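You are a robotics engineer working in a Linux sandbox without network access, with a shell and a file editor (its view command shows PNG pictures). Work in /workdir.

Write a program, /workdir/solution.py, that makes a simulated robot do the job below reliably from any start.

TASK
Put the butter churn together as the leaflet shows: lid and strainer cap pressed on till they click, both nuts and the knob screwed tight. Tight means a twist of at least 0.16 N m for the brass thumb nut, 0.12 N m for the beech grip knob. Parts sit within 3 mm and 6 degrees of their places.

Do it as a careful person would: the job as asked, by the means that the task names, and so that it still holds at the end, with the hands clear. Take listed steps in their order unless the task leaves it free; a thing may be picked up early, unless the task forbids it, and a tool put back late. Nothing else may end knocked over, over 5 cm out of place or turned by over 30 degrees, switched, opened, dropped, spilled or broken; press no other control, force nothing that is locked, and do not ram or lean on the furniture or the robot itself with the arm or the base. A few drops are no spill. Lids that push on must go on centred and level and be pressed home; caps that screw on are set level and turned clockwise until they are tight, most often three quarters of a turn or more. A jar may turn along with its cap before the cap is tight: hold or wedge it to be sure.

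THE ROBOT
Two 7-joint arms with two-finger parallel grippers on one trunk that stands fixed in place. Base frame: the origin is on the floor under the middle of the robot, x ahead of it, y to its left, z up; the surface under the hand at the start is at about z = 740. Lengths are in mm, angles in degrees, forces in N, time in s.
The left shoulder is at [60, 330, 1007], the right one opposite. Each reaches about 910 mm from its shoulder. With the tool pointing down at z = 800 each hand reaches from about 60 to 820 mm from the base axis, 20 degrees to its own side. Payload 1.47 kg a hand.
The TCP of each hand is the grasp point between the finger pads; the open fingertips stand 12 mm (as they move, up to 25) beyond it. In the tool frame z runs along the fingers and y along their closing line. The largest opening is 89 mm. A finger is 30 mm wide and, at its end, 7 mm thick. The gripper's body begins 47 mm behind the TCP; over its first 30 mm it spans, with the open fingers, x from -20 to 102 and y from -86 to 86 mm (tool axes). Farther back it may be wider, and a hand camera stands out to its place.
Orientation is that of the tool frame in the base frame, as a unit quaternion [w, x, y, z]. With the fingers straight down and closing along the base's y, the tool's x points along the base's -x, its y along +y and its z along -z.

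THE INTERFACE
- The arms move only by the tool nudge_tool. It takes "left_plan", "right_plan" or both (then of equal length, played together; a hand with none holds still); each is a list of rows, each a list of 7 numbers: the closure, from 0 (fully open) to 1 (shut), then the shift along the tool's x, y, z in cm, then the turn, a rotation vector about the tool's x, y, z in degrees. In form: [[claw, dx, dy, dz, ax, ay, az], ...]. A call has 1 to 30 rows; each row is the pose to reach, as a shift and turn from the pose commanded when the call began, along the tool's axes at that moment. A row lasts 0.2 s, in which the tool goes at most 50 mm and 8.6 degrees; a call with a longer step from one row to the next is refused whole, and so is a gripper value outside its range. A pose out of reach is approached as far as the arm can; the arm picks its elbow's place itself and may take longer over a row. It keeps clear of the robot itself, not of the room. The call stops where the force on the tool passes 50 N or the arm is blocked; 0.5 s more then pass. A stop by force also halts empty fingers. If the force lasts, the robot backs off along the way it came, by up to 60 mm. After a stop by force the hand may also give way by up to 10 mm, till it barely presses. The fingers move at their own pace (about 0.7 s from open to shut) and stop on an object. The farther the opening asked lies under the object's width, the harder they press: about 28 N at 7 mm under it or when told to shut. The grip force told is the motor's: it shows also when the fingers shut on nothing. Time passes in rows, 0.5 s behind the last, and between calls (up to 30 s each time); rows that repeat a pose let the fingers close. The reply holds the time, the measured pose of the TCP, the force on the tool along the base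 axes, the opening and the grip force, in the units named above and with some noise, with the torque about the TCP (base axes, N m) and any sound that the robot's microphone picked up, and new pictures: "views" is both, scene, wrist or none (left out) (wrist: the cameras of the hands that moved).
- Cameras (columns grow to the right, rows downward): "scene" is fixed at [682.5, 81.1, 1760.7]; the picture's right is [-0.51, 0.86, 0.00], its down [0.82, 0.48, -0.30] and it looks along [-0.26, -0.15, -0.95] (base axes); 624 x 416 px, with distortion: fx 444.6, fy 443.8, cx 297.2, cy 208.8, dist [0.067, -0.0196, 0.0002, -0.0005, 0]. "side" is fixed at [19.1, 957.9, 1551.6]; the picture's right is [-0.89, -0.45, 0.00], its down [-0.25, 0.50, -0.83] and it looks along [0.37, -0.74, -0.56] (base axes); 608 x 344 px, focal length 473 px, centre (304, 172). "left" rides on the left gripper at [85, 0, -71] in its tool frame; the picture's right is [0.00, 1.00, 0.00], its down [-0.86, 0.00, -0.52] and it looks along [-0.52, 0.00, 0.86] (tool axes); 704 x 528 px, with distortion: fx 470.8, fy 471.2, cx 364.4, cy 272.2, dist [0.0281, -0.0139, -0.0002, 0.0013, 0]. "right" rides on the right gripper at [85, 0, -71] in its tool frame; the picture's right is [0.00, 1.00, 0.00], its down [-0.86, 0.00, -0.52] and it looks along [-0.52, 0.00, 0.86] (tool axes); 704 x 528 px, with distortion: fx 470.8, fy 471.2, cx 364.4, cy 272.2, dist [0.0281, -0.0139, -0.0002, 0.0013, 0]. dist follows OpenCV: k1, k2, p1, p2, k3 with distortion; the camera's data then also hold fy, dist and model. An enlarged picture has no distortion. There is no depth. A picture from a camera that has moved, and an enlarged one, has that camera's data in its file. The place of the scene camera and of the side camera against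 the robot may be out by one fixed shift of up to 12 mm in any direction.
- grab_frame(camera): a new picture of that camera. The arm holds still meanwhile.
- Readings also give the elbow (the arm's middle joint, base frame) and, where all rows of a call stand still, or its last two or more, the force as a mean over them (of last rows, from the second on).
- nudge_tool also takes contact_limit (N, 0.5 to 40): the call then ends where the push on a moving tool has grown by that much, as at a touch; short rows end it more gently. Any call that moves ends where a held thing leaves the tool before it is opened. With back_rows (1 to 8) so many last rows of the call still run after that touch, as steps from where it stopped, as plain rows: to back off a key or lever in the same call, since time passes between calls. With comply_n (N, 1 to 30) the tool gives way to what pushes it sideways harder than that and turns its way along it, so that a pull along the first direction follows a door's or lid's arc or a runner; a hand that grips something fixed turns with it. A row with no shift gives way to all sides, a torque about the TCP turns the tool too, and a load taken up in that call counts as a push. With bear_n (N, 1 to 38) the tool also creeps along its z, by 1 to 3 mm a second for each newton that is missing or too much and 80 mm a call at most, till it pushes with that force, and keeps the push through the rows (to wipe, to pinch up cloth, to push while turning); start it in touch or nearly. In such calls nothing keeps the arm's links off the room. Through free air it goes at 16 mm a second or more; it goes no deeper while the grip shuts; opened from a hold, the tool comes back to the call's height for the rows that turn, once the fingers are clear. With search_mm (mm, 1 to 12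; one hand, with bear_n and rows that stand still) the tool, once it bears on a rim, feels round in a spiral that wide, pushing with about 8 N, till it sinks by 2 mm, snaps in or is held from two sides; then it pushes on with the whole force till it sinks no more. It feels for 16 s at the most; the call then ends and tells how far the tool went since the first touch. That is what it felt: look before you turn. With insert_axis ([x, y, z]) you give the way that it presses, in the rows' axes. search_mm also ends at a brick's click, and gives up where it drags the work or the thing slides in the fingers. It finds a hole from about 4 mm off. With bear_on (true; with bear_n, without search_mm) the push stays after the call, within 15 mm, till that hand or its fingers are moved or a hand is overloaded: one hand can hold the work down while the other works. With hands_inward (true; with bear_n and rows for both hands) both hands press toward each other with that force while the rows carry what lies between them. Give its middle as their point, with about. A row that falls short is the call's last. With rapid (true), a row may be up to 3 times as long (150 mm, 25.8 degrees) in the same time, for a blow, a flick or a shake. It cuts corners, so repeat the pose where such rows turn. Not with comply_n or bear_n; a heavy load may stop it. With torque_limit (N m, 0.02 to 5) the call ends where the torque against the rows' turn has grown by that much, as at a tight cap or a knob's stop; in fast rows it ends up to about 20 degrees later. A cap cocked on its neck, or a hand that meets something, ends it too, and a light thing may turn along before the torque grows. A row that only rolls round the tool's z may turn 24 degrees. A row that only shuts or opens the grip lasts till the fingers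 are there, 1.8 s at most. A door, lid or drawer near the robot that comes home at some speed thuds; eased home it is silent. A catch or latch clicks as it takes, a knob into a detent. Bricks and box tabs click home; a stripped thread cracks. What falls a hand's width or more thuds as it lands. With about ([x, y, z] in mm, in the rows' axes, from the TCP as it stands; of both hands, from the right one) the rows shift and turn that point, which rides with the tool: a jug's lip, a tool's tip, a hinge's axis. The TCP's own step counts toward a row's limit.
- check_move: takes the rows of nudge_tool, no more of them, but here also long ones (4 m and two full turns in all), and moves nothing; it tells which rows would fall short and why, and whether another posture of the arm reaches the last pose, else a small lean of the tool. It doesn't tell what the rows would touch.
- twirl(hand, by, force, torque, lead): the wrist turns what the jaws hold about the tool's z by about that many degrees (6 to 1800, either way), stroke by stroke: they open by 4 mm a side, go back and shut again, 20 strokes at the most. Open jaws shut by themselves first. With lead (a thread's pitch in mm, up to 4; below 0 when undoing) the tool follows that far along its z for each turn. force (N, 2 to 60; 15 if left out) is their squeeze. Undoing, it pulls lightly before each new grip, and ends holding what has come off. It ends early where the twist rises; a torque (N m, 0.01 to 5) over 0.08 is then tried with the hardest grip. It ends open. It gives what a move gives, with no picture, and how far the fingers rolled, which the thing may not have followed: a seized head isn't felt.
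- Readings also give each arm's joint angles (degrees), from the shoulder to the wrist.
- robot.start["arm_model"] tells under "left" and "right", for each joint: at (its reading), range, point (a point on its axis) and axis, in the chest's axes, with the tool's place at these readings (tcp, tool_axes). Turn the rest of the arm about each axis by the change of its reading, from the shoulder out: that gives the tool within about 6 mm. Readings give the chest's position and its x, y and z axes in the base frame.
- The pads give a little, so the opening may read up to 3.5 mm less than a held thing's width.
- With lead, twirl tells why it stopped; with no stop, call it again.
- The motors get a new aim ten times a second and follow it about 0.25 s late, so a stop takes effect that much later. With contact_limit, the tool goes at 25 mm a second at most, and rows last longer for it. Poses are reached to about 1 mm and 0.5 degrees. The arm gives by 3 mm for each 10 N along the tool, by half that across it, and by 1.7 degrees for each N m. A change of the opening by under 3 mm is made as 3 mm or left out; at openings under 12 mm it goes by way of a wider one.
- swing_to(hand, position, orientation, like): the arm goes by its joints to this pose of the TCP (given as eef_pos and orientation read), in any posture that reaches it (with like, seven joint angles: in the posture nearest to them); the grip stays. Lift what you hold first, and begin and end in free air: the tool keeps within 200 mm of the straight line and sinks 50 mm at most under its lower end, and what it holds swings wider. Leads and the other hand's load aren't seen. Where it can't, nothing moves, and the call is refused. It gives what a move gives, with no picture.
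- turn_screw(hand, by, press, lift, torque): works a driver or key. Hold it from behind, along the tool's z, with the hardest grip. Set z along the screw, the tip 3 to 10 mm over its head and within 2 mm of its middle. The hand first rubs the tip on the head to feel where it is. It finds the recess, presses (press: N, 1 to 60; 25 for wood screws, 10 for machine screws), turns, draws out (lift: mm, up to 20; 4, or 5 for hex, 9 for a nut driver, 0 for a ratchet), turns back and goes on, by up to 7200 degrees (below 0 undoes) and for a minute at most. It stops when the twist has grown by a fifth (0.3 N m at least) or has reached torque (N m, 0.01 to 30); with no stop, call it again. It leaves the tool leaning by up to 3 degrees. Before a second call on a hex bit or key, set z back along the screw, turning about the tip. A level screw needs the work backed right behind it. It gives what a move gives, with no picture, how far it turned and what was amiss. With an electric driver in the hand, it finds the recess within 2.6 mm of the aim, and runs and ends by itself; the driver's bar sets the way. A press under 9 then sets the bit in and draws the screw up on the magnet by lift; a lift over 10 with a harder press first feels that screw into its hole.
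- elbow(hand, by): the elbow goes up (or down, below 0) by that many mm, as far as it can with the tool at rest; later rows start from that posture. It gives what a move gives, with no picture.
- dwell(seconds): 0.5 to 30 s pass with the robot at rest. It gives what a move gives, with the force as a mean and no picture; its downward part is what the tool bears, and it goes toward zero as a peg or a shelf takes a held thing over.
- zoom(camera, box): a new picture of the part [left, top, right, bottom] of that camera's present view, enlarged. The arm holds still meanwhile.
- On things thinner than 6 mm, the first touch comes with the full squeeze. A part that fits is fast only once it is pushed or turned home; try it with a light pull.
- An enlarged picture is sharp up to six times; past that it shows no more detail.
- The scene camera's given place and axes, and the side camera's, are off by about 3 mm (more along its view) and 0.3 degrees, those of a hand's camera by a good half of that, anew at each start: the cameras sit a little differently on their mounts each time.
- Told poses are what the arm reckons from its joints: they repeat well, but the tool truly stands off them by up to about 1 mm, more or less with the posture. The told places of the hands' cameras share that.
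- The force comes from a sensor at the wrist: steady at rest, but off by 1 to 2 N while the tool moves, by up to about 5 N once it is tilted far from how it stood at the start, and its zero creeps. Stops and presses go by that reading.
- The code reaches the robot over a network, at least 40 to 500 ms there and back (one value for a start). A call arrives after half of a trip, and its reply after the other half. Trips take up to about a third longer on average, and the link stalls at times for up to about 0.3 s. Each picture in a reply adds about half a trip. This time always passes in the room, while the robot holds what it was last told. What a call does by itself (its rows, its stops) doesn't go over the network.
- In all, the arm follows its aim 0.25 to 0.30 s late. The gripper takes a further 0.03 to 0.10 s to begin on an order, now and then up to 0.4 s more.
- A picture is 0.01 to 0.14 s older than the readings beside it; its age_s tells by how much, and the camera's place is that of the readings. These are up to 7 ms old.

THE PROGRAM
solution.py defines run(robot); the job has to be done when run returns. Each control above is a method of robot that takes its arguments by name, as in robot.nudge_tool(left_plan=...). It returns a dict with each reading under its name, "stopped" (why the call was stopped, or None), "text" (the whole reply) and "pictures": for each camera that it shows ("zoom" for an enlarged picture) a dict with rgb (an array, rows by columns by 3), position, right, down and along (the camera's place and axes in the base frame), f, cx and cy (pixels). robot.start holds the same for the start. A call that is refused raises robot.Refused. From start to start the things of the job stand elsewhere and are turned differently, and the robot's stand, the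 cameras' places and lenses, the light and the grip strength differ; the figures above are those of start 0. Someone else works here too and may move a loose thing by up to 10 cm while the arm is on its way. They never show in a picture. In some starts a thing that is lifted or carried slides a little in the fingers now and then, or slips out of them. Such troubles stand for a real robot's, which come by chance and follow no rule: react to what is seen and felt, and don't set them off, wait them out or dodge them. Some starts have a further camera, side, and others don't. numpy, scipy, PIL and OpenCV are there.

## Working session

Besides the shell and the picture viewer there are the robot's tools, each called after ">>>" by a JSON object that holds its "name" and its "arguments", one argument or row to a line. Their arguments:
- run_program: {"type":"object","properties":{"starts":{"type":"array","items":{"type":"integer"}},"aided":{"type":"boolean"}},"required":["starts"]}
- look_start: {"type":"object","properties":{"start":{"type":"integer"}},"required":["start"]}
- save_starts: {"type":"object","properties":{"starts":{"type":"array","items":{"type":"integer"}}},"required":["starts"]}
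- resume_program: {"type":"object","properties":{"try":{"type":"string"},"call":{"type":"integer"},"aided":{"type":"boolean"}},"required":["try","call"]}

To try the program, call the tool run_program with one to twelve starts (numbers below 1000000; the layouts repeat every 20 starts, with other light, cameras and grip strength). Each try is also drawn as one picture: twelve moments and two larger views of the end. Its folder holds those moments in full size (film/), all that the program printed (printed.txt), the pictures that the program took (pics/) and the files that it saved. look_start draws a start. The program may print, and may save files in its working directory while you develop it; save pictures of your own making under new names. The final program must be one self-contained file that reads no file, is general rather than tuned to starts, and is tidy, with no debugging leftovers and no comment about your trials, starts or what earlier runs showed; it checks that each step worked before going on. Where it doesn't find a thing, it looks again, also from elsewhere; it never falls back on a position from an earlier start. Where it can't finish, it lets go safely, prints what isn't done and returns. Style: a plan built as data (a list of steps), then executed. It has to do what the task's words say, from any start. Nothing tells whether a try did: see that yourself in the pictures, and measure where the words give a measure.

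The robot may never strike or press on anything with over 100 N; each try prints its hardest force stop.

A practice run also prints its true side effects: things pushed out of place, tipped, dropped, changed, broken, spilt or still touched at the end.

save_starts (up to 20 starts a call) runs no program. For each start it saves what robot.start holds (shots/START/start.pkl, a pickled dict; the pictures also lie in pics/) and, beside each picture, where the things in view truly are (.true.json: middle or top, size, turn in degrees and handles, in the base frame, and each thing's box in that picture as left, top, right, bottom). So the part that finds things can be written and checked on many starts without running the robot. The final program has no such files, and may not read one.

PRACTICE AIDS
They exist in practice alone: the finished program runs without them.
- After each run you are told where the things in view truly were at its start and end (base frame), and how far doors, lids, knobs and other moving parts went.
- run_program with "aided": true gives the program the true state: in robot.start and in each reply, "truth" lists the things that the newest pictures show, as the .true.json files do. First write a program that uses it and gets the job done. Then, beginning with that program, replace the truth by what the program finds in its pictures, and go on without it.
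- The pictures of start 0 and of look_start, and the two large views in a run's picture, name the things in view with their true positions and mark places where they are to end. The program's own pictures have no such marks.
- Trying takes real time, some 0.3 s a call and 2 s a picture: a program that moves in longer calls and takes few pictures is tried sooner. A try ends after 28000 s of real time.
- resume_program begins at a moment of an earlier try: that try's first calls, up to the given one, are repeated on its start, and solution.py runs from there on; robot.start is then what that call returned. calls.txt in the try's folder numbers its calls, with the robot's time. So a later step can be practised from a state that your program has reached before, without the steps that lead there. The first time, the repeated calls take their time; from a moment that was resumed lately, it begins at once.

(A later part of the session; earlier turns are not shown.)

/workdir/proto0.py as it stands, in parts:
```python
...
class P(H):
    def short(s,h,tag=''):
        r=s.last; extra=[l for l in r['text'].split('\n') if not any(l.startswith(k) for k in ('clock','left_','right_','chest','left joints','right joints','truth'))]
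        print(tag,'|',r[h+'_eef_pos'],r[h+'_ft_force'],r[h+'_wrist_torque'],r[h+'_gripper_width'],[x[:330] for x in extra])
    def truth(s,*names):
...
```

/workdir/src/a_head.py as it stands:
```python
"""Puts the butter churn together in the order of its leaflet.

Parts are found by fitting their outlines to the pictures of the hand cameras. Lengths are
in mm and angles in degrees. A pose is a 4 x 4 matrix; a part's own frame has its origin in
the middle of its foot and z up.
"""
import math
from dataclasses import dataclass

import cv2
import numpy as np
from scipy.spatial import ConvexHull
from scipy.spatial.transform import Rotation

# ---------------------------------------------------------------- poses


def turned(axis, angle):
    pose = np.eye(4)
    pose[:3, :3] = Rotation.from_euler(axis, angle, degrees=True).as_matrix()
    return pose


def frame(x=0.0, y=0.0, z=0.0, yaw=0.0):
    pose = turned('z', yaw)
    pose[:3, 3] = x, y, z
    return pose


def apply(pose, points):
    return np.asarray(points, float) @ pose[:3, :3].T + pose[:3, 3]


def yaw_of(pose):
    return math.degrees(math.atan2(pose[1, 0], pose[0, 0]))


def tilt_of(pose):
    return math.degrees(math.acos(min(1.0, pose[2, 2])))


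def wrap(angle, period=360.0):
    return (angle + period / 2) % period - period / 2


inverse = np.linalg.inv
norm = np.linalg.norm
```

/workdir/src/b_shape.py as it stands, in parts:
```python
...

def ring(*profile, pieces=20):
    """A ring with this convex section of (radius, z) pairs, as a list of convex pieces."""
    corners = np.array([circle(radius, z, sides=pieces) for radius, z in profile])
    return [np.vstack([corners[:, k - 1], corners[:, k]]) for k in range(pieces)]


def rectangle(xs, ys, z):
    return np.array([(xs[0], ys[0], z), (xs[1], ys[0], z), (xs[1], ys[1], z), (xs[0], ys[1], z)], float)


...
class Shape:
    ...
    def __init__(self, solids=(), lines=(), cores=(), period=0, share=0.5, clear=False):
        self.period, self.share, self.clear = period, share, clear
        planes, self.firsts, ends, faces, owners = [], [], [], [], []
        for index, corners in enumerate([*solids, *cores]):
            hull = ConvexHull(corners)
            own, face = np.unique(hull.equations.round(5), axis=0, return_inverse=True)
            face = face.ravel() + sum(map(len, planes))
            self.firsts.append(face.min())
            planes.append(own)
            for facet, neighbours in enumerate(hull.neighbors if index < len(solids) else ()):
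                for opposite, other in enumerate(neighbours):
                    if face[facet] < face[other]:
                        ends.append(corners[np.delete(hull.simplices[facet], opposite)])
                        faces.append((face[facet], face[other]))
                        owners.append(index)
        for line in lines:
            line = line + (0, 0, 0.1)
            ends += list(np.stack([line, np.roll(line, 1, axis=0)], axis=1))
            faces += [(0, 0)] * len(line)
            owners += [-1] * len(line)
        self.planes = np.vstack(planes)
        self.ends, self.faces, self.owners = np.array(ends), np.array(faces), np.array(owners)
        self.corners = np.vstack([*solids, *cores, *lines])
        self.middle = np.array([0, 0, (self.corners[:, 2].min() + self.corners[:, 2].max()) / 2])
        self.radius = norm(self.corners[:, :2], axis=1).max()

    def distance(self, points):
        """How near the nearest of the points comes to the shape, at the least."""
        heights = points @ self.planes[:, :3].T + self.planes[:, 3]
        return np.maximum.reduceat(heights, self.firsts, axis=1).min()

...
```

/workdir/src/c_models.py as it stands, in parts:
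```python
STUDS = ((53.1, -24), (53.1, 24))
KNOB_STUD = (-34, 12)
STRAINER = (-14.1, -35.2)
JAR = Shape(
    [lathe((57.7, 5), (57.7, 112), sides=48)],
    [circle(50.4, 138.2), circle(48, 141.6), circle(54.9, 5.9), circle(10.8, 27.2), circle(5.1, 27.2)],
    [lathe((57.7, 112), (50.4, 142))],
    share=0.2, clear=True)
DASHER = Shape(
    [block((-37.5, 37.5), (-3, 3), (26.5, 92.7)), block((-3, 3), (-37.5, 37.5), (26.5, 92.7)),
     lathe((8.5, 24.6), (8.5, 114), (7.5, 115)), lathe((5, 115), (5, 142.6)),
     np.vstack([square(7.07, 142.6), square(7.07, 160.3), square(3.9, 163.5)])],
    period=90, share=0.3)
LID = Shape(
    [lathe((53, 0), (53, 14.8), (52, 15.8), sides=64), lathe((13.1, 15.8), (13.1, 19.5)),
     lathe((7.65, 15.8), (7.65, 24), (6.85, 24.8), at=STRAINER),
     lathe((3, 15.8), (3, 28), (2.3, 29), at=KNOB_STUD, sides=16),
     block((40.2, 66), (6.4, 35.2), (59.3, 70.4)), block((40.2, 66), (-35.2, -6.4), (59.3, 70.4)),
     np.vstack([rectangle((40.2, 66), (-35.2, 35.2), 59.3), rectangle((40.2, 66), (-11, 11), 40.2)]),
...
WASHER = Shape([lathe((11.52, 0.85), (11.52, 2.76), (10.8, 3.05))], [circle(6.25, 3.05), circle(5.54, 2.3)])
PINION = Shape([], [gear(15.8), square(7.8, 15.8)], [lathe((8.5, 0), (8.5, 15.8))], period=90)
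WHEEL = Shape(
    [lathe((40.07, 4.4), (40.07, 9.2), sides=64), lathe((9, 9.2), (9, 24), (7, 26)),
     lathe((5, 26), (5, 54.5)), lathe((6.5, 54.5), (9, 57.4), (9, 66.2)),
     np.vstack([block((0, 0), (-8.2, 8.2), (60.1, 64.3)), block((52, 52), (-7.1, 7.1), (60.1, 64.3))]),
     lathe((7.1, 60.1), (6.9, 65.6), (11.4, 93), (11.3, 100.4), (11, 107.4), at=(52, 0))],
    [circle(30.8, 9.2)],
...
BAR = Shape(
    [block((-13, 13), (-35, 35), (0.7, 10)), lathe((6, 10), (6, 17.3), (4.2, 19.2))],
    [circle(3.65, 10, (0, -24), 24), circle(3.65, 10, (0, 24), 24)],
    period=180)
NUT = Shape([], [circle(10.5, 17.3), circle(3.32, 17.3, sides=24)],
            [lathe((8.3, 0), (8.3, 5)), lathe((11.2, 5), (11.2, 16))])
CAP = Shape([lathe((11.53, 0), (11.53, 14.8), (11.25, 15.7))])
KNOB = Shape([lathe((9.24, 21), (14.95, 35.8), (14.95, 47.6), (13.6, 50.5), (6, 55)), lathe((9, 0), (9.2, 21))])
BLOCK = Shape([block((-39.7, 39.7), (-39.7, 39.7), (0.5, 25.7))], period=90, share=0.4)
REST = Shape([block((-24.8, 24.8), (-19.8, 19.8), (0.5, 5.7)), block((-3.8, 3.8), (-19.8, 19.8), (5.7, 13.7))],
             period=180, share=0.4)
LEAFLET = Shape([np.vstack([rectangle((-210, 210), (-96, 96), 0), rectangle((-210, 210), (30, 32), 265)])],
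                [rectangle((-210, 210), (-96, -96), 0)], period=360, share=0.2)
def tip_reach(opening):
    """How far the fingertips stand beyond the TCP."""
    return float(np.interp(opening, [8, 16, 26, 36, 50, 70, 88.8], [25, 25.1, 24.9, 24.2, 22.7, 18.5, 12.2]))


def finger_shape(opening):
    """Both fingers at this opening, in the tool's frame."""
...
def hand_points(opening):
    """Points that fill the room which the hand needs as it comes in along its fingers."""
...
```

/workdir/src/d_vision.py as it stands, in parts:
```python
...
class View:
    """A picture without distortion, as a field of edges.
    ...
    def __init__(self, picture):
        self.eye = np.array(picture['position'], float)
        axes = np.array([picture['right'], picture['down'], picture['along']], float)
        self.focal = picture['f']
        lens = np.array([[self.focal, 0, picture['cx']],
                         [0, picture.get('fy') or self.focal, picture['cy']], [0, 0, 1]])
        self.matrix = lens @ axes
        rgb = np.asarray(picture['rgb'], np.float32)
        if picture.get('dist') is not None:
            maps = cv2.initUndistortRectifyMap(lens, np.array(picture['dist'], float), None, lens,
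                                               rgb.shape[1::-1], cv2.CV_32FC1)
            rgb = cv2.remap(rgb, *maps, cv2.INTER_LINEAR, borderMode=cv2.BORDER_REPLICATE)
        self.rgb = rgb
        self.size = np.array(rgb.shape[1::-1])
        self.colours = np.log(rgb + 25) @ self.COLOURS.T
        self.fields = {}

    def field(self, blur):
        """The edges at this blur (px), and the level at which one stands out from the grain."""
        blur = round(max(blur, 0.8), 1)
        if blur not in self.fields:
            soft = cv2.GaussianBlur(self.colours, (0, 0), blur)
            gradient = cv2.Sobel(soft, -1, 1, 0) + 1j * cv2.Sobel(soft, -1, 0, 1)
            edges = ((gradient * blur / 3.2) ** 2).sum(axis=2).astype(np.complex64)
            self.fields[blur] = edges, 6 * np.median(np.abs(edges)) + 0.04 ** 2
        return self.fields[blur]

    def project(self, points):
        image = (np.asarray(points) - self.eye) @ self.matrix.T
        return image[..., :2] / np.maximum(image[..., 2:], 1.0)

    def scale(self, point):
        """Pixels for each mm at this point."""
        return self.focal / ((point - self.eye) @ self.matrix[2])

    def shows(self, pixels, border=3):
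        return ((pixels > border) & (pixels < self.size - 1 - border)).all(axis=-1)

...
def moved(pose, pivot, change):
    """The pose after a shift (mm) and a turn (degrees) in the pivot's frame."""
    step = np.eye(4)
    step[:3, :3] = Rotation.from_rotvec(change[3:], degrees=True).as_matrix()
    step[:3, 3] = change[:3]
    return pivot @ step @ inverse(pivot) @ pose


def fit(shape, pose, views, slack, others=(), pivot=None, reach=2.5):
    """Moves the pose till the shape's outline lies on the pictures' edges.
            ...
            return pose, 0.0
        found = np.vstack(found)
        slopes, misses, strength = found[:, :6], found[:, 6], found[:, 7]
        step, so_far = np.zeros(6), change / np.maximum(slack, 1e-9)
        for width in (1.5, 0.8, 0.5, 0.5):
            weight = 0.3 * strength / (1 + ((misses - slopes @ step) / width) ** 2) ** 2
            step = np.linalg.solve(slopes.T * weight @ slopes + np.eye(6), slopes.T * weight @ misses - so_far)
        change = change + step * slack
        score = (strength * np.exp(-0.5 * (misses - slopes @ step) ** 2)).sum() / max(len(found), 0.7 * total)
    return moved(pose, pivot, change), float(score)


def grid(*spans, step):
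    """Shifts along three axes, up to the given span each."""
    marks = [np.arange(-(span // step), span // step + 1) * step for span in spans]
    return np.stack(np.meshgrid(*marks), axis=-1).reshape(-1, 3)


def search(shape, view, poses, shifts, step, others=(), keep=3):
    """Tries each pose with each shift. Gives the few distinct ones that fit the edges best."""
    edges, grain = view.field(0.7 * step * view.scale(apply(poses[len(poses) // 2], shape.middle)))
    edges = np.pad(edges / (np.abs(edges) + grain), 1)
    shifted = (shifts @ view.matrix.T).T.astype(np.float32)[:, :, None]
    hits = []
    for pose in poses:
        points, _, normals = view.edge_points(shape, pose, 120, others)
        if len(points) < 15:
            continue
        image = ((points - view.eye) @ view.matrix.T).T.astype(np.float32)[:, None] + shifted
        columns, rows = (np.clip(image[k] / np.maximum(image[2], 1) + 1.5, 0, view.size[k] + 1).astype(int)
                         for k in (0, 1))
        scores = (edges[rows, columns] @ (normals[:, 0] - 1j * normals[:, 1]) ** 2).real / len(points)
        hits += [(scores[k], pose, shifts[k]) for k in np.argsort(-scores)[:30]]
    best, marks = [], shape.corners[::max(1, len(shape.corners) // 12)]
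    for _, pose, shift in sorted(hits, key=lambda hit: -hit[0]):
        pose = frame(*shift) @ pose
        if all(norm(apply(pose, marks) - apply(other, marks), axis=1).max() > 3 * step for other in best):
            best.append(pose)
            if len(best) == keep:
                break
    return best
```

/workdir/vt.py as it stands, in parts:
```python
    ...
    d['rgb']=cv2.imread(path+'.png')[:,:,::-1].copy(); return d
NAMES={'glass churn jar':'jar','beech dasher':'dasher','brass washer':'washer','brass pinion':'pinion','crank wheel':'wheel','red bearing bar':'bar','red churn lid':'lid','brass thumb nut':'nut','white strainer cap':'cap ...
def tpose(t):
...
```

```bash
cd /workdir; python3 - <<'E'
s=open('src/d_vision.py').read()
s=s.replace("""        self.fields = {}

""","""        self.fields = {}
        self.mask = np.ones(rgb.shape[:2], np.float32)

    def blank(self, shape, pose):
        \"\"\"Leaves what this shape covers out of searches.\"\"\"
        for corners in shape.pieces:
            hull = cv2.convexHull(self.project(apply(pose, corners)).clip(-1e4, 1e4).astype(np.int32))
            cv2.fillConvexPoly(self.mask, hull, 0)
            cv2.polylines(self.mask, [hull], True, 0, 11)

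""")
s=s.replace("edges = np.pad(edges / (np.abs(edges) + grain), 1)","edges = np.pad(view.mask * edges / (np.abs(edges) + grain), 1)")
s=s.replace("max(len(found), 0.7 * total)","max(len(found), 0.7 * total, 100)")
s=s.rstrip('\n')+'''


def scan(shape, view, height, yaws):
    """The likeliest poses of the shape anywhere on the table in this view."""
    step = float(np.clip(shape.radius / 10, 2, 5))
    half = step * round(45 / step)
    cells = grid(300, 540, 0, step=2 * half) + (560, 0, height)
    cells = cells[view.shows(view.project(cells + shape.middle), -1.3 * half)]
    poses = [frame(*cell, yaw) for cell in cells for yaw in yaws]
    return search(shape, view, poses, grid(half, half, 0, step=step), step, keep=8)


def recognise(shape, views, guess, span, turn, slack, others):
    """Seeks the shape within span mm and turn degrees of the guess. Gives its pose, or None."""
    step = float(np.clip(shape.radius / 25, 0.6, 4))
    turn = min(turn, shape.period / 2)
    yaws = np.linspace(-turn, turn, 2 * math.ceil(math.radians(turn) * shape.radius / (2 * step)) + 1)
    poses = [guess @ frame(yaw=yaw) for yaw in yaws]
    fits = [fit(shape, pose, views, slack, others, reach=2 * step)
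            for pose in search(shape, views[0], poses, grid(span, span, 0, step=step), step, others)]
    return best_fit(shape, fits)


def best_fit(shape, fits):
    pose, score = max(fits, key=lambda found: found[1], default=(None, 0))
    return pose if score > shape.share else None

'''
open('src/d_vision.py','w').write(s)
s=open('src/b_shape.py').read()
s=s.replace("""        planes, self.firsts, ends, faces, owners = [], [], [], [], []
        for index, corners in enumerate([*solids, *cores]):""","""        self.pieces = [*solids, *cores]
        planes, self.firsts, ends, faces, owners = [], [], [], [], []
        for index, corners in enumerate(self.pieces):""").replace("np.vstack([*solids, *cores, *lines])","np.vstack([*self.pieces, *lines])")
a=s.index('def ring('); b=s.index('def rectangle')
s=s[:a]+s[b:]
open('src/b_shape.py','w').write(s)
E
cat > src/e_hand.py <<'E'
# ---------------------------------------------------------------- hands

DOWN = np.diag([-1.0, 1, -1, 1])
FULL_OPENING = 89.0
TABLE = 740.0
TRAVEL = 1085.0  # at this height of the TCP the hand and its load pass over everything
ROLL_LIMIT = 150.0


class Trouble(Exception):
    """Something did not go as it should."""


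def tool_pose(stance):
    """A stance is x, y, z of the TCP, the hand's yaw, and its lean about the closing line."""
    return frame(*stance[:4]) @ turned('y', stance[4]) @ DOWN


def stance_of(pose, near_yaw):
    yaw = near_yaw + wrap(math.degrees(math.atan2(-pose[0, 1], pose[1, 1])) - near_yaw)
    rest = frame(yaw=-yaw) @ pose @ DOWN
    return np.array([*pose[:3, 3], yaw, math.degrees(math.atan2(rest[0, 2], rest[2, 2]))])


def raised(stance, by):
    return stance + (0, 0, by, 0, 0)


class Hand:
    def __init__(self, robot, side, readings):
        self.robot, self.side, self.readings = robot, side, readings
        self.outward = 1 if side == 'left' else -1
        self.easy_yaw = 140.0 * self.outward
        self.closure = 1 - self.opening / FULL_OPENING
        self.yaw_offset = yaw_of(self.pose @ DOWN) + self.roll
        self.camera_fix = np.eye(4)
        self.lens = self.lens_pose = None
        self.load = self.grip = None
        self.clicks = 0

    # What the hand reads

    def reading(self, name):
        return np.array(self.readings[f'{self.side}_{name}'], float)

    @property
    def opening(self):
        return float(self.reading('gripper_width'))

    @property
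    def roll(self):
        """The wrist's angle; it grows as the hand turns clockwise, seen from behind."""
        return -self.outward * self.reading('joint angles')[6]

    @property
    def pose(self):
        pose = frame(*self.reading('eef_pos'))
        pose[:3, :3] = Rotation.from_quat(np.roll(self.reading('orientation'), -1)).as_matrix()
        return pose

    @property
    def stance(self):
        return stance_of(self.pose, self.yaw_offset - self.roll)

    # Moves

    def call(self, control, **arguments):
        reply = getattr(self.robot, control)(**arguments)
        self.readings.update(reply)
        self.clicks += any(line.startswith('heard') and ('snap' in line or 'click' in line)
                           for line in reply['text'].splitlines())
        return reply

    def play(self, rows, **options):
        """Plays rows of shifts (mm) and turns. Gives why they were stopped, if they were."""
        plan = [[self.closure, *(float(v) / 10 for v in row[:3]), *map(float, row[3:])] for row in rows]
        stopped = self.call('nudge_tool', **{f'{self.side}_plan': plan}, **options)['stopped']
        if stopped and 'held thing' in stopped and self.load:
            raise Trouble(f'the {self.load.name} slipped out of the fingers')
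        return stopped

    def go(self, goal, pace=40.0, **options):
        """Goes straight to the stance, by pace mm a row. Gives why it was stopped, if it was."""
        way = goal - self.stance
        count = max(1, math.ceil(max(norm(way[:3]) / pace, norm(way[3:]) / 7.8)))
        path = np.linspace(goal - way, goal, count + 1)[1:]
        for leg in np.array_split(path, math.ceil(max(count / 29, norm(way[3:]) / 160))):
            steps = inverse(self.pose) @ np.array([tool_pose(stance) for stance in leg])
            turns = Rotation.from_matrix(steps[:, :3, :3]).as_rotvec(degrees=True)
            stopped = self.play(np.hstack([steps[:, :3, 3], turns]), **options)
            if stopped:
                return stopped
            if np.abs(self.stance - leg[-1]).max() > 8:
                return 'the pose is out of reach'
        return None

    def move(self, goal, pace=40.0):
        stopped = self.go(goal, pace)
        if stopped:
            raise Trouble(f'the {self.side} hand was stopped: {stopped}')

    def touches(self, goal, pace=5.0):
        """Goes to the stance gently, and tells whether it met something on the way."""
        stopped = self.go(goal, pace, contact_limit=4)
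        if stopped and 'reach' in stopped:
            raise Trouble(f'the {self.side} hand was stopped: {stopped}')
        return bool(stopped)

    def approach(self, goal):
        if self.touches(goal):
            raise Trouble(f'something is in the way of the {self.side} hand')

    def rise(self):
        height = TRAVEL - self.stance[2]
        if height > 60:
            self.move(raised(self.stance, 30), pace=10)
        if height > 5:
            self.move(raised(self.stance, TRAVEL - self.stance[2]))

    def travel(self, goal):
        """Goes to a stance in free air, over the top of everything."""
        if norm((goal - self.stance)[[0, 1, 3, 4]]) > 25:
            self.rise()
            above = raised(goal, max(0, TRAVEL - goal[2]))
            if self.go(above):
                self.swing(above)
        self.move(goal)

    def swing(self, goal):
        """Goes to the stance by the arm's joints, ending with the elbow up and in."""
        orientation = np.roll(Rotation.from_matrix(tool_pose(goal)[:3, :3]).as_quat(), 1)
        like = [40, -20, -10, 115, 0, 85, self.outward * (goal[3] - self.yaw_offset)]
        try:
            self.call('swing_to', hand=self.side, position=goal[:3].tolist(),
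                      orientation=orientation.tolist(), like=like)
        except self.robot.Refused as refusal:
            raise Trouble(f'the {self.side} arm cannot get there: {refusal}') from None

    def park(self):
        home = np.array([390, 340 * self.outward, TRAVEL, self.easy_yaw, 0])
        self.travel(home)
        if abs(self.reading('joint angles')[2]) > 40:
            self.swing(home)

    def set_opening(self, opening):
        self.closure = float(np.clip(1 - opening / FULL_OPENING, 0, 1))
        self.play([[0] * 6] * 2)

    def release(self, margin=9):
        self.load = self.grip = None
        self.set_opening(self.opening + margin)

    def twist(self, angle, pace, **options):
        count = math.ceil(abs(angle) / pace)
        return self.play([[0] * 5 + [angle * (row + 1) / count] for row in range(count)], **options)

    # Pictures

    def view(self, picture):
        fix = self.pose @ self.camera_fix @ inverse(self.pose)
        axes = {axis: fix[:3, :3] @ picture[axis] for axis in ('right', 'down', 'along')}
        return View({**picture, **axes, 'position': apply(fix, picture['position'])})

    def overview(self):
        view = self.view(self.call('grab_frame', camera=self.side)['pictures'][self.side])
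        self.lens, self.lens_pose = view, self.pose
        return view

    def close_up(self, shape, pose, margin):
        """An enlarged picture of the shape at this pose, and of margin mm around it."""
        corners = apply(self.lens_pose @ inverse(self.pose) @ pose, shape.corners)
        pixels, size = self.lens.project(corners), self.lens.size
        margin *= abs(self.lens.scale(corners.mean(axis=0)))
        low, high = np.clip([pixels.min(axis=0) - margin, pixels.max(axis=0) + margin], 0, size)
        half = size / 2 * max(*(high - low) / size, 1 / 6)
        middle = np.clip((low + high) / 2, half, size - half)
        box = np.round([*(middle - half), *(middle + half)]).astype(int).tolist()
        return self.view(self.call('zoom', camera=self.side, box=box)['pictures']['zoom'])

    def in_the_way(self):
        """The fingers and what they hold, as they stand in the camera's view."""
        load = [(self.load.shape, self.pose @ self.grip)] if self.load else []
        return [(finger_shape(self.opening), self.pose), *load]

    def calibrate(self):
        """Finds how the camera truly sits on the hand, from where it sees the open fingers."""
        view, fingers = self.overview(), finger_shape(self.opening)
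        guesses = search(fingers, view, [self.pose], grid(7, 7, 8, step=0.8), 0.8)
        seen = best_fit(fingers, [fit(fingers, guess, [view], (3, 3, 3, 0.2, 0.2, 0.2), reach=1.2)
                                  for guess in guesses])
        if seen is not None:
            self.camera_fix = inverse(seen) @ self.pose @ self.camera_fix
        return seen is not None

E
cat > src/f_parts.py <<'E'
# ---------------------------------------------------------------- the parts


@dataclass(frozen=True)
class Grasp:
    """Where the fingertips end, in the part's frame, and how the hand may stand for it."""
    at: tuple
    width: float
    yaws: tuple = tuple(range(0, 360, 30))
    leans: tuple = (0, 15, -15, 25, -25)
    spare_yaws: tuple = ()  # good only for shifting the part on the table

    @property
    def opening(self):
        return self.width + 15


@dataclass(frozen=True)
class Seat:
    """A part's place in the frame of its base."""
    base: str
    pose: np.ndarray
    entry: float  # from this height above the seat on it may touch
    loose: float  # from this height on it is guided and may be let go
    yaw: float  # how the hand best stands
    peek: tuple = (0, 0, 45)  # the shift of the hand from which its camera sees the base


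@dataclass(eq=False)
class Part:
    name: str
    shape: Shape
    side: str
    grasp: Grasp = None
    seat: Seat = None
    stand: tuple = None  # the name of what it comes on, and how high it stands there
    pose: np.ndarray = None
    mounted: bool = False


def make_parts():
    quarters, halves = (0, 90, 180, 270), (90, 270)
    parts = [
        Part('jar', JAR, 'left'),
        Part('block', BLOCK, 'left'),
        Part('dasher', DASHER, 'left', Grasp((0, 0, 145), 7, quarters, (0,)),
             Seat('jar', frame(0, 0, 8), 20, 3, 180, (0, 0, 135)), ('block', 6)),
        Part('lid', LID, 'left', Grasp((53.1, 0, 52), 26, halves, (0,)),
             Seat('jar', frame(0, 0, 130, -90), 43, 4, 180, (0, -90, 40))),
        Part('knob', KNOB, 'left', Grasp((0, 0, 31), 30),
             Seat('lid', frame(*KNOB_STUD, 16), 13, 9, 270)),
        Part('strainer cap', CAP, 'left', Grasp((0, 0, 6), 23),
             Seat('lid', frame(*STRAINER, 17), 8, 3.5, 270)),
        Part('leaflet', LEAFLET, 'right'),
        Part('crank wheel', WHEEL, 'right', Grasp((24, 0, 56), 16, (0,), (0,), (180,)),
             Seat('lid', frame(13, 0, 67) @ turned('y', 90), 12, 6, -90, (55, 0, 50))),
        Part('bearing bar', BAR, 'right', Grasp((0, 0, 4.5), 26, halves),
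             Seat('lid', frame(53.1, 0, 72), 20, 3, -180)),
        Part('rest', REST, 'right'),
        Part('washer', WASHER, 'right', Grasp((0, 0, -2.5), 23, (70, 90, 110, 250, 270, 290)),
             Seat('lid', frame(0, 0, 19.5), 23, 8, -90), ('rest', 14)),
        Part('pinion', PINION, 'right', Grasp((0, 0, 4), 24),
             Seat('lid', frame(0, 0, 22.6), 20, 3, -90)),
        Part('first nut', NUT, 'right', Grasp((0, 0, 4), 23),
             Seat('lid', frame(*STUDS[0], 82), 10, 8.6, -180)),
        Part('second nut', NUT, 'right', Grasp((0, 0, 4), 23),
             Seat('lid', frame(*STUDS[1], 82), 10, 8.6, -180)),
    ]
    return {part.name: part for part in parts}


# Stances of the left hand from which the table is searched; the right hand's are mirrored.
LOOKOUTS = [(390, 190, 1130, 0, 0), (600, 200, 1130, 180, 0), (520, 300, 1130, 90, 0),
            (330, 340, 1130, 0, 0), (420, 20, 1130, 0, 0), (480, 60, 1130, 270, 0)]
ON_TABLE = (3, 3, 0.5, 0, 0, 6)
SURE_ROOM, LEAST_ROOM = 18.0, 5.0


class Bench:
    """Knows where the parts are, and looks for them."""

    def __init__(self, robot):
        readings = dict(robot.start)
        self.hands = {side: Hand(robot, side, readings) for side in ('left', 'right')}
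        self.parts = make_parts()

    def other_hand(self, hand):
        return self.hands['right' if hand.side == 'left' else 'left']

    def others(self, *but):
        held = [hand.load for hand in self.hands.values()]
        return [(part.shape, part.pose) for part in self.parts.values()
                if part.pose is not None and part not in (*but, *held)]

    def seat_pose(self, part):
        pose = self.parts[part.seat.base].pose @ part.seat.pose
        if part.shape is PINION:
            pose = frame(*pose[:3, 3], yaw_of(self.parts['dasher'].pose))
        return pose

    def relocate(self, part, pose):
        """Notes where a part is; what is mounted together has moved together."""
        together = [other for other in self.parts.values() if other.mounted or other.shape is JAR]
        if part in together and part.shape in (JAR, LID) and part.pose is not None:
            change = pose @ inverse(part.pose)
            for other in together:
                other.pose = change @ other.pose
        part.pose = pose

    def sight(self, hand, part, guess, span=6, turn=8, slack=ON_TABLE, earlier=()):
        """Looks closely at where the part should be. Gives its pose, or None."""
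        self.last_view = hand.close_up(part.shape, guess, span + 4)
        return recognise(part.shape, [self.last_view, *earlier], guess, span, turn, slack,
                         self.others(part) + hand.in_the_way())

    def guesses(self, part, view):
        """Where a missing part may be: on its stand, or where the view shows something like it."""
        height = TABLE + (part.seat.pose[2, 3] if part.mounted else 0)
        stand = self.parts[part.stand[0]] if part.stand else None
        if stand and stand.pose is not None:
            yield stand.pose @ frame(z=part.stand[1])
        period, shape = part.shape.period, NUT if part.shape is PINION else part.shape
        yaws = np.arange(-120, -59, 4) if shape is LEAFLET else np.linspace(0, period, 12, endpoint=False)
        others = [(other, pose) for other, pose in self.others(part) if not other.clear]
        for guess in scan(shape, view, height, yaws if shape.period else [0]):
            middle = apply(guess, [shape.middle])
            if part.mounted or all(other.distance(apply(inverse(pose), middle)) > 4 for other, pose in others):
                yield guess

    def find(self, hand, parts):
        """Searches the table for the parts, from one lookout after the other."""
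        missing = list(parts)
        for part in missing:
            part.pose = None
        for lookout in LOOKOUTS:
            hand.travel(np.array(lookout) * (1, hand.outward, 1, hand.outward, 1))
            view = hand.overview()
            for shape, pose in hand.in_the_way():
                view.blank(shape, pose)
            for part in list(missing):
                turn = 6 if part.shape is LEAFLET else 180
                sightings = (self.sight(hand, part, guess, 10, turn) for guess in self.guesses(part, view))
                part.pose = next((pose for pose in sightings if pose is not None), None)
                if part.pose is not None:
                    missing.remove(part)
                    if part.shape is LEAFLET:
                        view.blank(LEAFLET, part.pose)
            if not missing:
                return
        lost = [part.name for part in missing if part.grasp or part.shape is JAR]
        if lost:
            raise Trouble(f'not found: {", ".join(lost)}')

    def room(self, points, *but):
        """How far these points stay from the things on the table."""
        middle = points.mean(axis=0)
        reach = norm(points - middle, axis=1).max() + SURE_ROOM
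        return min([shape.distance(apply(inverse(pose), points)) for shape, pose in self.others(*but)
                    if norm(pose[:2, 3] - middle[:2]) < reach + norm(shape.corners, axis=1).max()],
                   default=SURE_ROOM)

    def roomiest(self, hand, stances, opening, but, best_yaw):
        """The stance with enough room that is the most upright and the easiest for the wrist."""
        points, rooms = hand_points(opening), []
        stances = [stance for stance in stances if abs(stance[3] - hand.easy_yaw) < 155]
        stances.sort(key=lambda stance: abs(stance[3] - best_yaw) + 30 * abs(stance[4]))
        for stance in stances:
            rooms.append(min(SURE_ROOM, self.room(apply(tool_pose(stance), points), *but)))
            if rooms[-1] == SURE_ROOM:
                break
        if not rooms:
            return None, -math.inf
        first = next(index for index, room in enumerate(rooms) if room > max(rooms) - 3)
        return stances[first], rooms[first]

E
cat > src/g_job.py <<'E'
# ---------------------------------------------------------------- the job


def grasp_stance(hand, part, pose, yaw, lean):
    """The stance for a grasp of the part at this pose; a leaning pad keeps its low corner up."""
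    lift = 14 * abs(math.sin(math.radians(lean))) * (part.grasp.at[2] < 10)
    tips = pose @ frame(*part.grasp.at) @ frame(0, 0, lift, yaw) @ turned('y', lean) @ DOWN
    return stance_of(tips @ frame(z=-tip_reach(part.grasp.width)), hand.easy_yaw)


def carry_stance(hand, pose):
    """The stance that brings the held part to this pose."""
    stance = stance_of(pose @ inverse(hand.grip), hand.easy_yaw)
    stance[:3] += pose[:3, 3] - (tool_pose(stance) @ hand.grip)[:3, 3]
    return stance


class Job(Bench):
    # Picking up

    def choose_grasp(self, hand, part, pose, yaws):
        """Gives the yaw and lean of the roomiest grasp against the part, and its room."""
        but = [part, self.parts[part.stand[0]]] if part.stand else [part]
        ways = [(yaw, lean) for yaw in yaws for lean in part.grasp.leans]
        stances = [grasp_stance(hand, part, pose, *way) for way in ways]
        best, room = self.roomiest(hand, stances, part.grasp.opening, but, hand.easy_yaw)
        return next((way for way, stance in zip(ways, stances) if stance is best), None), room

    def hover(self, hand, part):
        """Goes above the part and sees it there. Gives the grasp, and whether it serves for mounting."""
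        for _ in range(3):
            way, room = self.choose_grasp(hand, part, part.pose, part.grasp.yaws)
            serves = room > LEAST_ROOM or not part.grasp.spare_yaws
            if not serves:
                way, room = self.choose_grasp(hand, part, part.pose, part.grasp.spare_yaws)
            if room < 0:
                raise Trouble(f'there is no room to take the {part.name}')
            top = apply(part.pose, part.shape.corners)[:, 2].max()
            stance = grasp_stance(hand, part, part.pose, *way)
            hand.closure = 1 - (part.grasp.opening + 15) / FULL_OPENING
            hand.travel(raised(stance, top + 70 - stance[2]))
            seen = self.sight(hand, part, part.pose)
            if seen is not None:
                part.pose = seen
                return way, serves
            print(f'The {part.name} is not where it was; looking for it.')
            self.find(hand, [self.parts[part.stand[0]], part] if part.stand else [part])
        raise Trouble(f'the {part.name} cannot be made out from above')

    def take(self, hand, part):
        """Picks the part up. Tells whether the grip serves for mounting it."""
        way, serves = self.hover(hand, part)
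        hand.closure = 1 - part.grasp.opening / FULL_OPENING
        stance = grasp_stance(hand, part, part.pose, *way)
        hand.move(raised(stance, hand.stance[2] - stance[2] - 20), pace=10)
        hand.approach(stance)
        seen = self.sight(hand, part, part.pose, 3, 3, (1, 1, 0.7, 0, 0, 2), [self.last_view])
        if seen is None:
            raise Trouble(f'the {part.name} is not between the fingers')
        hand.set_opening(0)
        if abs(hand.opening - part.grasp.width + 0.5) > 2.5:
            raise Trouble(f'the fingers shut to {hand.opening:.0f} mm on the {part.name}')
        hand.load, hand.grip = part, squared(inverse(hand.pose) @ seen, part, way)
        part.mounted = False
        hand.rise()
        return serves

    def check_grip(self, hand):
        """Looks at the held part, which may have slid between the pads."""
        part, pose = hand.load, hand.pose @ hand.grip
        if hand.opening < part.grasp.width - 4:
            raise Trouble(f'the {part.name} slipped out of the fingers')
        view, others = hand.close_up(part.shape, pose, 10), hand.in_the_way()[:1]
        pads = hand.pose @ frame(z=tip_reach(hand.opening) - 8)
        poses = [moved(pose, pads, np.array([0, 0, 0, 0, tilt, 0])) for tilt in range(-15, 16, 3)]
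        guesses = search(part.shape, view, poses, grid(10, 0, 10, step=0.7) @ pads[:3, :3].T, 0.7, others)
        seen = best_fit(part.shape, [fit(part.shape, guess, [view], (2, 0.3, 2, 0.5, 3, 0.5), others, pads, 1.5)
                                     for guess in [pose, *guesses]])
        if seen is None:
            raise Trouble(f'the {part.name} cannot be made out in the fingers')
        if norm(apply(seen, part.shape.corners) - apply(pose, part.shape.corners), axis=1).max() > 1.2:
            hand.grip = inverse(hand.pose) @ seen

    def set_down(self, hand):
        """Stands the held part on the table, at the nearest spot where it is easy to take."""
        part = hand.load
        spots = grid(160, 160, 0, step=20) + (*part.pose[:2, 3], TABLE)
        spots = spots[(abs(spots[:, 0] - 510) < 150) & (abs(spots[:, 1] - 200 * hand.outward) < 200)]
        for spot in sorted(spots, key=lambda spot: norm(spot - part.pose[:3, 3])):
            pose = frame(*spot, yaw_of(part.pose))
            stance = carry_stance(hand, pose)
            points = [apply(pose, part.shape.corners), apply(tool_pose(stance), hand_points(part.grasp.opening))]
            if all(self.room(some) > 15 for some in points):
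                way, room = self.choose_grasp(hand, part, pose, part.grasp.yaws)
                if room > 15 and way[1] == 0:
                    break
        else:
            raise Trouble(f'there is no free spot for the {part.name}')
        hand.travel(raised(stance, 30))
        hand.touches(raised(stance, -12), pace=2.5)
        part.pose = pose
        hand.release()
        hand.rise()

    # Putting on

    def look_at_base(self, hand, part):
        base = self.parts[part.seat.base]
        seen = self.sight(hand, base, base.pose, 8, 8, (3, 3, 1, 0, 0, 3))
        if seen is None:
            raise Trouble(f'the {base.name} is not where it was')
        self.relocate(base, seen)

    def seat_stance(self, hand, part, yaw):
        return carry_stance(hand, self.seat_pose(part) @ frame(yaw=yaw))

    def lower_onto(self, hand, part):
        """Brings the held part down onto its seat. Tells whether it went on."""
        seat = part.seat
        yaws = np.arange(0, 360, part.shape.period or 15)
        stances = [self.seat_stance(hand, part, yaw) for yaw in yaws]
        best, _ = self.roomiest(hand, [raised(stance, seat.loose) for stance in stances],
                                part.grasp.width + 9, [], seat.yaw)
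        yaw = min(zip(yaws, stances), key=lambda pair: abs(pair[1][3] - best[3]))[0]
        hand.travel(raised(self.seat_stance(hand, part, yaw), seat.entry) + (*seat.peek, 0, 0))
        self.check_grip(hand)
        self.look_at_base(hand, part)
        goal = self.seat_stance(hand, part, yaw)
        hand.move(raised(goal, seat.entry + max(seat.peek[2] - 15, 20)), pace=20)
        hand.approach(raised(goal, seat.entry + 6))
        hand.touches(raised(goal, -4), pace=1.5)
        if seat.loose < hand.stance[2] - goal[2] < seat.entry + 3:
            down = hand.pose[:3, :3].T @ (0, 0, -1)
            hand.play([[0] * 6] * 2, bear_n=8, search_mm=3, insert_axis=down.tolist())
        if hand.stance[2] - goal[2] < seat.loose:
            return True
        hand.move(raised(hand.stance, goal[2] + seat.entry + 25 - hand.stance[2]), pace=5)
        return False

    def inspect(self, hand, part, height):
        """Sees that the part sits on its seat, at most this height above it."""
        seat = self.seat_pose(part)
        guess = part.pose.copy()
        guess[2, 3] = seat[2, 3] + min(height, part.pose[2, 3] - seat[2, 3]) / 2
        seen = self.sight(hand, part, guess, 4, 4, (1.5, 1.5, 1 + height / 2, 2, 2, 3))
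        if seen is None:
            raise Trouble(f'the {part.name} is not seen on its seat')
        part.pose = seen
        offset = seen[:3, 3] - seat[:3, 3]
        if norm(offset[:2]) > 3 or offset[2] > height + 2.5 or tilt_of(inverse(seat) @ seen) > 6:
            raise Trouble(f'the {part.name} does not sit right')

    # Steps of the plan

    def survey(self, side):
        hand = self.hands[side]
        hand.set_opening(FULL_OPENING)
        for lookout in LOOKOUTS:
            hand.travel(np.array(lookout) * (1, hand.outward, 1, hand.outward, 1))
            if hand.calibrate():
                break
        else:
            raise Trouble(f'the {side} camera does not make out its fingers')
        self.find(hand, [part for part in self.parts.values() if part.side == side])

    def put_on(self, name):
        part = self.parts[name]
        hand = self.hands[part.side]
        if not self.take(hand, part):
            self.set_down(hand)
            self.take(hand, part)
        if not any(self.lower_onto(hand, part) for _ in range(3)):
            raise Trouble(f'the {name} does not go onto its seat')
        part.pose, part.mounted = hand.pose @ hand.grip, True
        hand.release()
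        top = apply(part.pose, part.shape.corners)[:, 2].max()
        hand.move(raised(hand.stance, top + 55 - hand.stance[2]), pace=12)
        self.inspect(hand, part, part.seat.loose)

    def press_home(self, name, opening, height, yaw):
        """Presses on the part's middle with the fingertips till it clicks."""
        part = self.parts[name]
        hand = self.hands[part.side]
        point = apply(self.seat_pose(part), (0, 0, height + tip_reach(opening)))
        stance = np.array([*point, yaw_of(self.parts['lid'].pose) + yaw, 0])
        hand.closure = 1 - opening / FULL_OPENING
        hand.travel(raised(stance, 60))
        hand.approach(raised(stance, 12))
        free, clicks = hand.reading('ft_force')[2], hand.clicks
        if not hand.touches(raised(stance, -4), pace=1.5):
            raise Trouble(f'the {name} is not under the fingers')
        while hand.clicks == clicks and hand.reading('ft_force')[2] - free < 44:
            if hand.play([[0, 0, 1.5, 0, 0, 0]] * 2) or hand.stance[2] < stance[2] - 6:
                break
        hand.move(raised(stance, 60), pace=8)
        if hand.clicks == clicks:
            raise Trouble(f'the {name} did not click')
        self.inspect(hand, part, 0)

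    def hold_churn(self, hand):
        """Grips the lid, so that the churn does not turn along with a screw."""
        at, yaw, lean, opening, width = HOLDS[hand.side]
        lid = self.parts['lid']
        tips = frame(*at, yaw) @ turned('y', lean) @ DOWN
        stance = stance_of(lid.pose @ tips @ frame(z=-tip_reach(width)), hand.easy_yaw)
        hand.closure = 1 - opening / FULL_OPENING
        hand.travel(raised(stance, 70))
        self.look_at_base(hand, self.parts['knob'])
        stance = stance_of(lid.pose @ tips @ frame(z=-tip_reach(width)), hand.easy_yaw)
        hand.move(raised(stance, 45), pace=10)
        hand.approach(stance)
        hand.set_opening(0)
        if abs(hand.opening - width) > 3:
            raise Trouble(f'the {hand.side} hand has no hold of the lid')
        return opening

    def tighten(self, hand, width, twist):
        """Turns on slowly with the hardest grip. Gives the greatest twist that was felt."""
        hand.set_opening(width + 7)
        hand.twist(-ROLL_LIMIT / 2 - hand.roll, 23)
        hand.play([[0] * 6] * 3)
        free, peak = hand.reading('wrist_torque')[2], 0.0
        hand.set_opening(0)
        for _ in range(35):
            hand.play([[0] * 5 + [4]] * 3)
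            peak = max(peak, hand.reading('wrist_torque')[2] - free)
            if peak > twist + 0.06:
                break
        hand.set_opening(width + 7)
        return peak

    def screw_tight(self, name, height, twist):
        """Turns the part down its stud, with the fingertips at this height over its seat."""
        part = self.parts[name]
        hand, width = self.hands[part.side], part.grasp.width - 0.4
        holder = self.other_hand(hand)
        hand.park()
        opening = self.hold_churn(holder)
        stance = np.array([*self.seat_pose(part)[:3, 3], part.seat.yaw, 0])
        hand.closure = 1 - (width + 20) / FULL_OPENING
        hand.travel(raised(stance, part.shape.corners[:, 2].max() + 70))
        self.look_at_base(hand, part)
        self.inspect(hand, part, part.seat.loose)
        stance[:3] = apply(self.seat_pose(part), (0, 0, height + tip_reach(width)))
        hand.closure = 1 - (width + 7) / FULL_OPENING
        hand.move(raised(stance, 30), pace=10)
        hand.approach(stance)
        peak = 0.0
        for _ in range(14):
            hand.twist(-ROLL_LIMIT - hand.roll, 23)
            hand.set_opening(width - 4)
            if hand.twist(2 * ROLL_LIMIT, 15, torque_limit=0.1):
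                peak = self.tighten(hand, width, twist)
                if peak > twist + 0.02:
                    break
            hand.set_opening(width + 7)
        hand.move(raised(hand.stance, 45), pace=10)
        hand.move(raised(stance, 45))
        holder.set_opening(opening)
        holder.rise()
        if peak <= twist + 0.02:
            raise Trouble(f'the {name} did not get tight')
        self.inspect(hand, part, 0)


def squared(grip, part, way):
    """The grip after the fingers have shut: they centre the part and turn its flats to them."""
    if part.shape.period and part.shape is not PINION:
        aim = inverse(frame(*part.grasp.at, way[0]) @ turned('y', way[1]) @ DOWN)
        grip[:3, :3] = aim[:3, :3]
    grip[1, 3] -= apply(grip, part.grasp.at)[1]
    return grip


# How each hand holds the lid: fingertips in the lid's frame, yaw, lean, opening, width.
HOLDS = {'left': ((-26, 12, 29.6), 0, -45, 20, 6), 'right': ((45, 0, 62), 0, 90, FULL_OPENING, 70.4)}

PLAN = [
    (Job.survey, 'right'),
    (Job.survey, 'left'),
    (Job.put_on, 'dasher'),
    (Job.put_on, 'lid'),
    (Job.press_home, 'lid', 16, 19.5, 360),
    (Job.put_on, 'washer'),
    (Job.put_on, 'pinion'),
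    (Job.put_on, 'crank wheel'),
    (Job.put_on, 'bearing bar'),
    (Job.put_on, 'first nut'),
    (Job.screw_tight, 'first nut', 10.3, 0.16),
    (Job.put_on, 'second nut'),
    (Job.screw_tight, 'second nut', 10.3, 0.16),
    (Job.put_on, 'strainer cap'),
    (Job.press_home, 'strainer cap', 0, 16, 385),
    (Job.put_on, 'knob'),
    (Job.screw_tight, 'knob', 41, 0.12),
]


def run(robot):
    job = Job(robot)
    try:
        for action, subject, *details in PLAN:
            hand = job.hands[subject if subject in job.hands else job.parts[subject].side]
            job.other_hand(hand).park()
            action(job, subject, *details)
    except Trouble as trouble:
        print('NOT DONE', action.__name__, subject, trouble)
        return
    for hand in job.hands.values():
        hand.park()
E
cat > src/z_dev.py <<'E'

# ================= practice logging (not part of the final program)
import time as _time
np.set_printoptions(precision=1, suppress=True, linewidth=200)
_N={'glass churn jar':JAR,'beech dasher':DASHER,'brass washer':WASHER,'brass pinion':PINION,'crank wheel':WHEEL,'red bearing bar':BAR,'red churn lid':LID,'brass thumb nut':NUT,'white strainer cap':CAP,'beech grip knob':KNOB,'washer rest':REST,'dasher block':BLOCK,'leaflet':LEAFLET}
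_S={'n':0,'truth':[],'clock':0,'score':0}
_LOG=open('log.txt','w')
def _log(*a): print('%4d %5.0f'%(_S['n'],_S['clock']),*a,file=_LOG,flush=True)
_print=print
def print(*a,**k):
    _print(*a,**k)
    if 'file' not in k: _log('PRINT',*a)
def _show(p): return None if p is None else np.array([*p[:3,3],yaw_of(p),tilt_of(p)])
def _truth(shape,pose):
    c=[t for t in _S['truth'] if _N.get(t['name']) is shape]
    if not c: return ''
    t=min(c,key=lambda t:norm(np.array(t['centre'][:2])-pose[:2,3]))
    off={id(LID):5.5,id(WHEEL):11.5}.get(id(shape),0); a=np.radians(t['yaw'])
    return 'TRUE %s'%np.array([t['centre'][0]-off*np.cos(a),t['centre'][1]-off*np.sin(a),t['foot_top_z'][0],t['yaw'],t['tilt']])
_call=Hand.call
def _c(self,control,**a):
    r=_call(self,control,**a); _S['n']+=1; _S['clock']=r['clock']
    t=r.get('truth')
    if t and r.get('pictures'): _S['truth']=t['things'] if isinstance(t,dict) else t
    extra=[l[:200] for l in r['text'].split('\n') if l.startswith('heard') or 'reach' in l or 'search' in l or 'felt' in l]
    if r['stopped'] or extra or control=='swing_to' or 'search_mm' in a: _log('   ',self.side,control,[k for k in a if 'plan' not in k],(r['stopped'] or '')[:60],extra,self.stance,'F',self.reading('ft_force'),'w',self.opening,'J',self.reading('joint angles').round())
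    return r
Hand.call=_c
_bf=best_fit
def best_fit(shape,fits):
    _S['score']=max([f[1] for f in fits],default=0); _S['best']=max(fits,key=lambda f:f[1],default=(None,0))[0]; return _bf(shape,fits)
_sight=Bench.sight
def _s(self,hand,part,guess,*a,**k):
    p=_sight(self,hand,part,guess,*a,**k)
    _log('  sight' if p is not None else '  MISS ',part.name,'%.2f'%_S['score'],_show(_S['best']),'guess',_show(guess),_truth(part.shape,guess)); return p
Bench.sight=_s
_cg=Job.check_grip
def _g(self,hand):
    g=hand.grip.copy(); part=hand.load
    try: _cg(self,hand)
    finally:
        b=_S['best']
        if b is not None:
            d=inverse(hand.pose)@b; at=np.array(part.grasp.at)
            _log('  grip',part.name,'%.2f'%_S['score'],'d',apply(d,at)-apply(g,at),Rotation.from_matrix(d[:3,:3]@g[:3,:3].T).as_rotvec(degrees=True),'at',apply(g,at),'SLID' if not np.allclose(g,hand.grip) else '','w',hand.opening,'F',hand.reading('gripper_force'),_show(b),_truth(part.shape,b))
Job.check_grip=_g
def _wrap(cls,name,after=None):
    f=getattr(cls,name)
    def w(self,*a,**k):
        r=f(self,*a,**k); _log(' ',name,after(self,r,*a)); return r
    setattr(cls,name,w)
_wrap(Hand,'calibrate',lambda s,r:(s.side,r,round(_S['score'],2),s.camera_fix[:3,3]))
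_wrap(Job,'choose_grasp',lambda s,r,h,p,*a:(p.name,r[0],round(float(r[1]),1)))
_wrap(Job,'lower_onto',lambda s,r,h,p:(p.name,r,'off',(h.pose@h.grip)[:3,3]-s.seat_pose(p)[:3,3],h.stance,h.reading('ft_force')))
_wrap(Job,'tighten',lambda s,r,h,*a:(round(float(r),2),round(h.roll)))
_wrap(Job,'hold_churn',lambda s,r,h:(h.opening,h.reading('ft_force'),h.reading('joint angles').round()))
def _step(f):
    def w(self,*a):
        _log('STEP',f.__name__,a); return f(self,*a)
    w.__name__=f.__name__; return w
PLAN[:]=[(_step(s[0]),*s[1:]) for s in PLAN if not(_FAST and s[0].__name__=='screw_tight')]
E
cat > build.sh <<'E'
#!/bin/bash
cd /workdir
cat src/a_head.py src/b_shape.py src/c_models.py src/d_vision.py src/e_hand.py src/f_parts.py src/g_job.py > solution.py
if [ "$1" = dev ]; then (echo "_FAST=False"; cat src/z_dev.py) >> solution.py; fi
if [ "$1" = fast ]; then (echo "_FAST=True"; cat src/z_dev.py) >> solution.py; fi
python3 -m py_compile solution.py
E
chmod +x build.sh; ./build.sh fast; python3 -m pyflakes solution.py 2>&1 | head; grep -h -A12 "heard" runs/020*/printed.txt | head -5 | cut -c1-300
```

```text
python3.13: No module named pyflakes
press | [500.8, 29.5, 927.4] [-6.8, 4.4, 19.0] [0.09, 0.22, 0.0] 0.0 ['heard: snap']
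   T glass churn jar [535.0, 13.0, 811.0] -106.0 0 [740.0, 882.0]
   T white strainer cap [501.0, 29.0, 895.0] -79.0 1 [886.0, 904.0]
   T glass churn jar [535.0, 13.0, 811.0] -106.0 0 [740.0, 882.0]
   T white strainer cap [500.0, 29.0, 895.0] -79.0 0 [887.0, 904.0]
```

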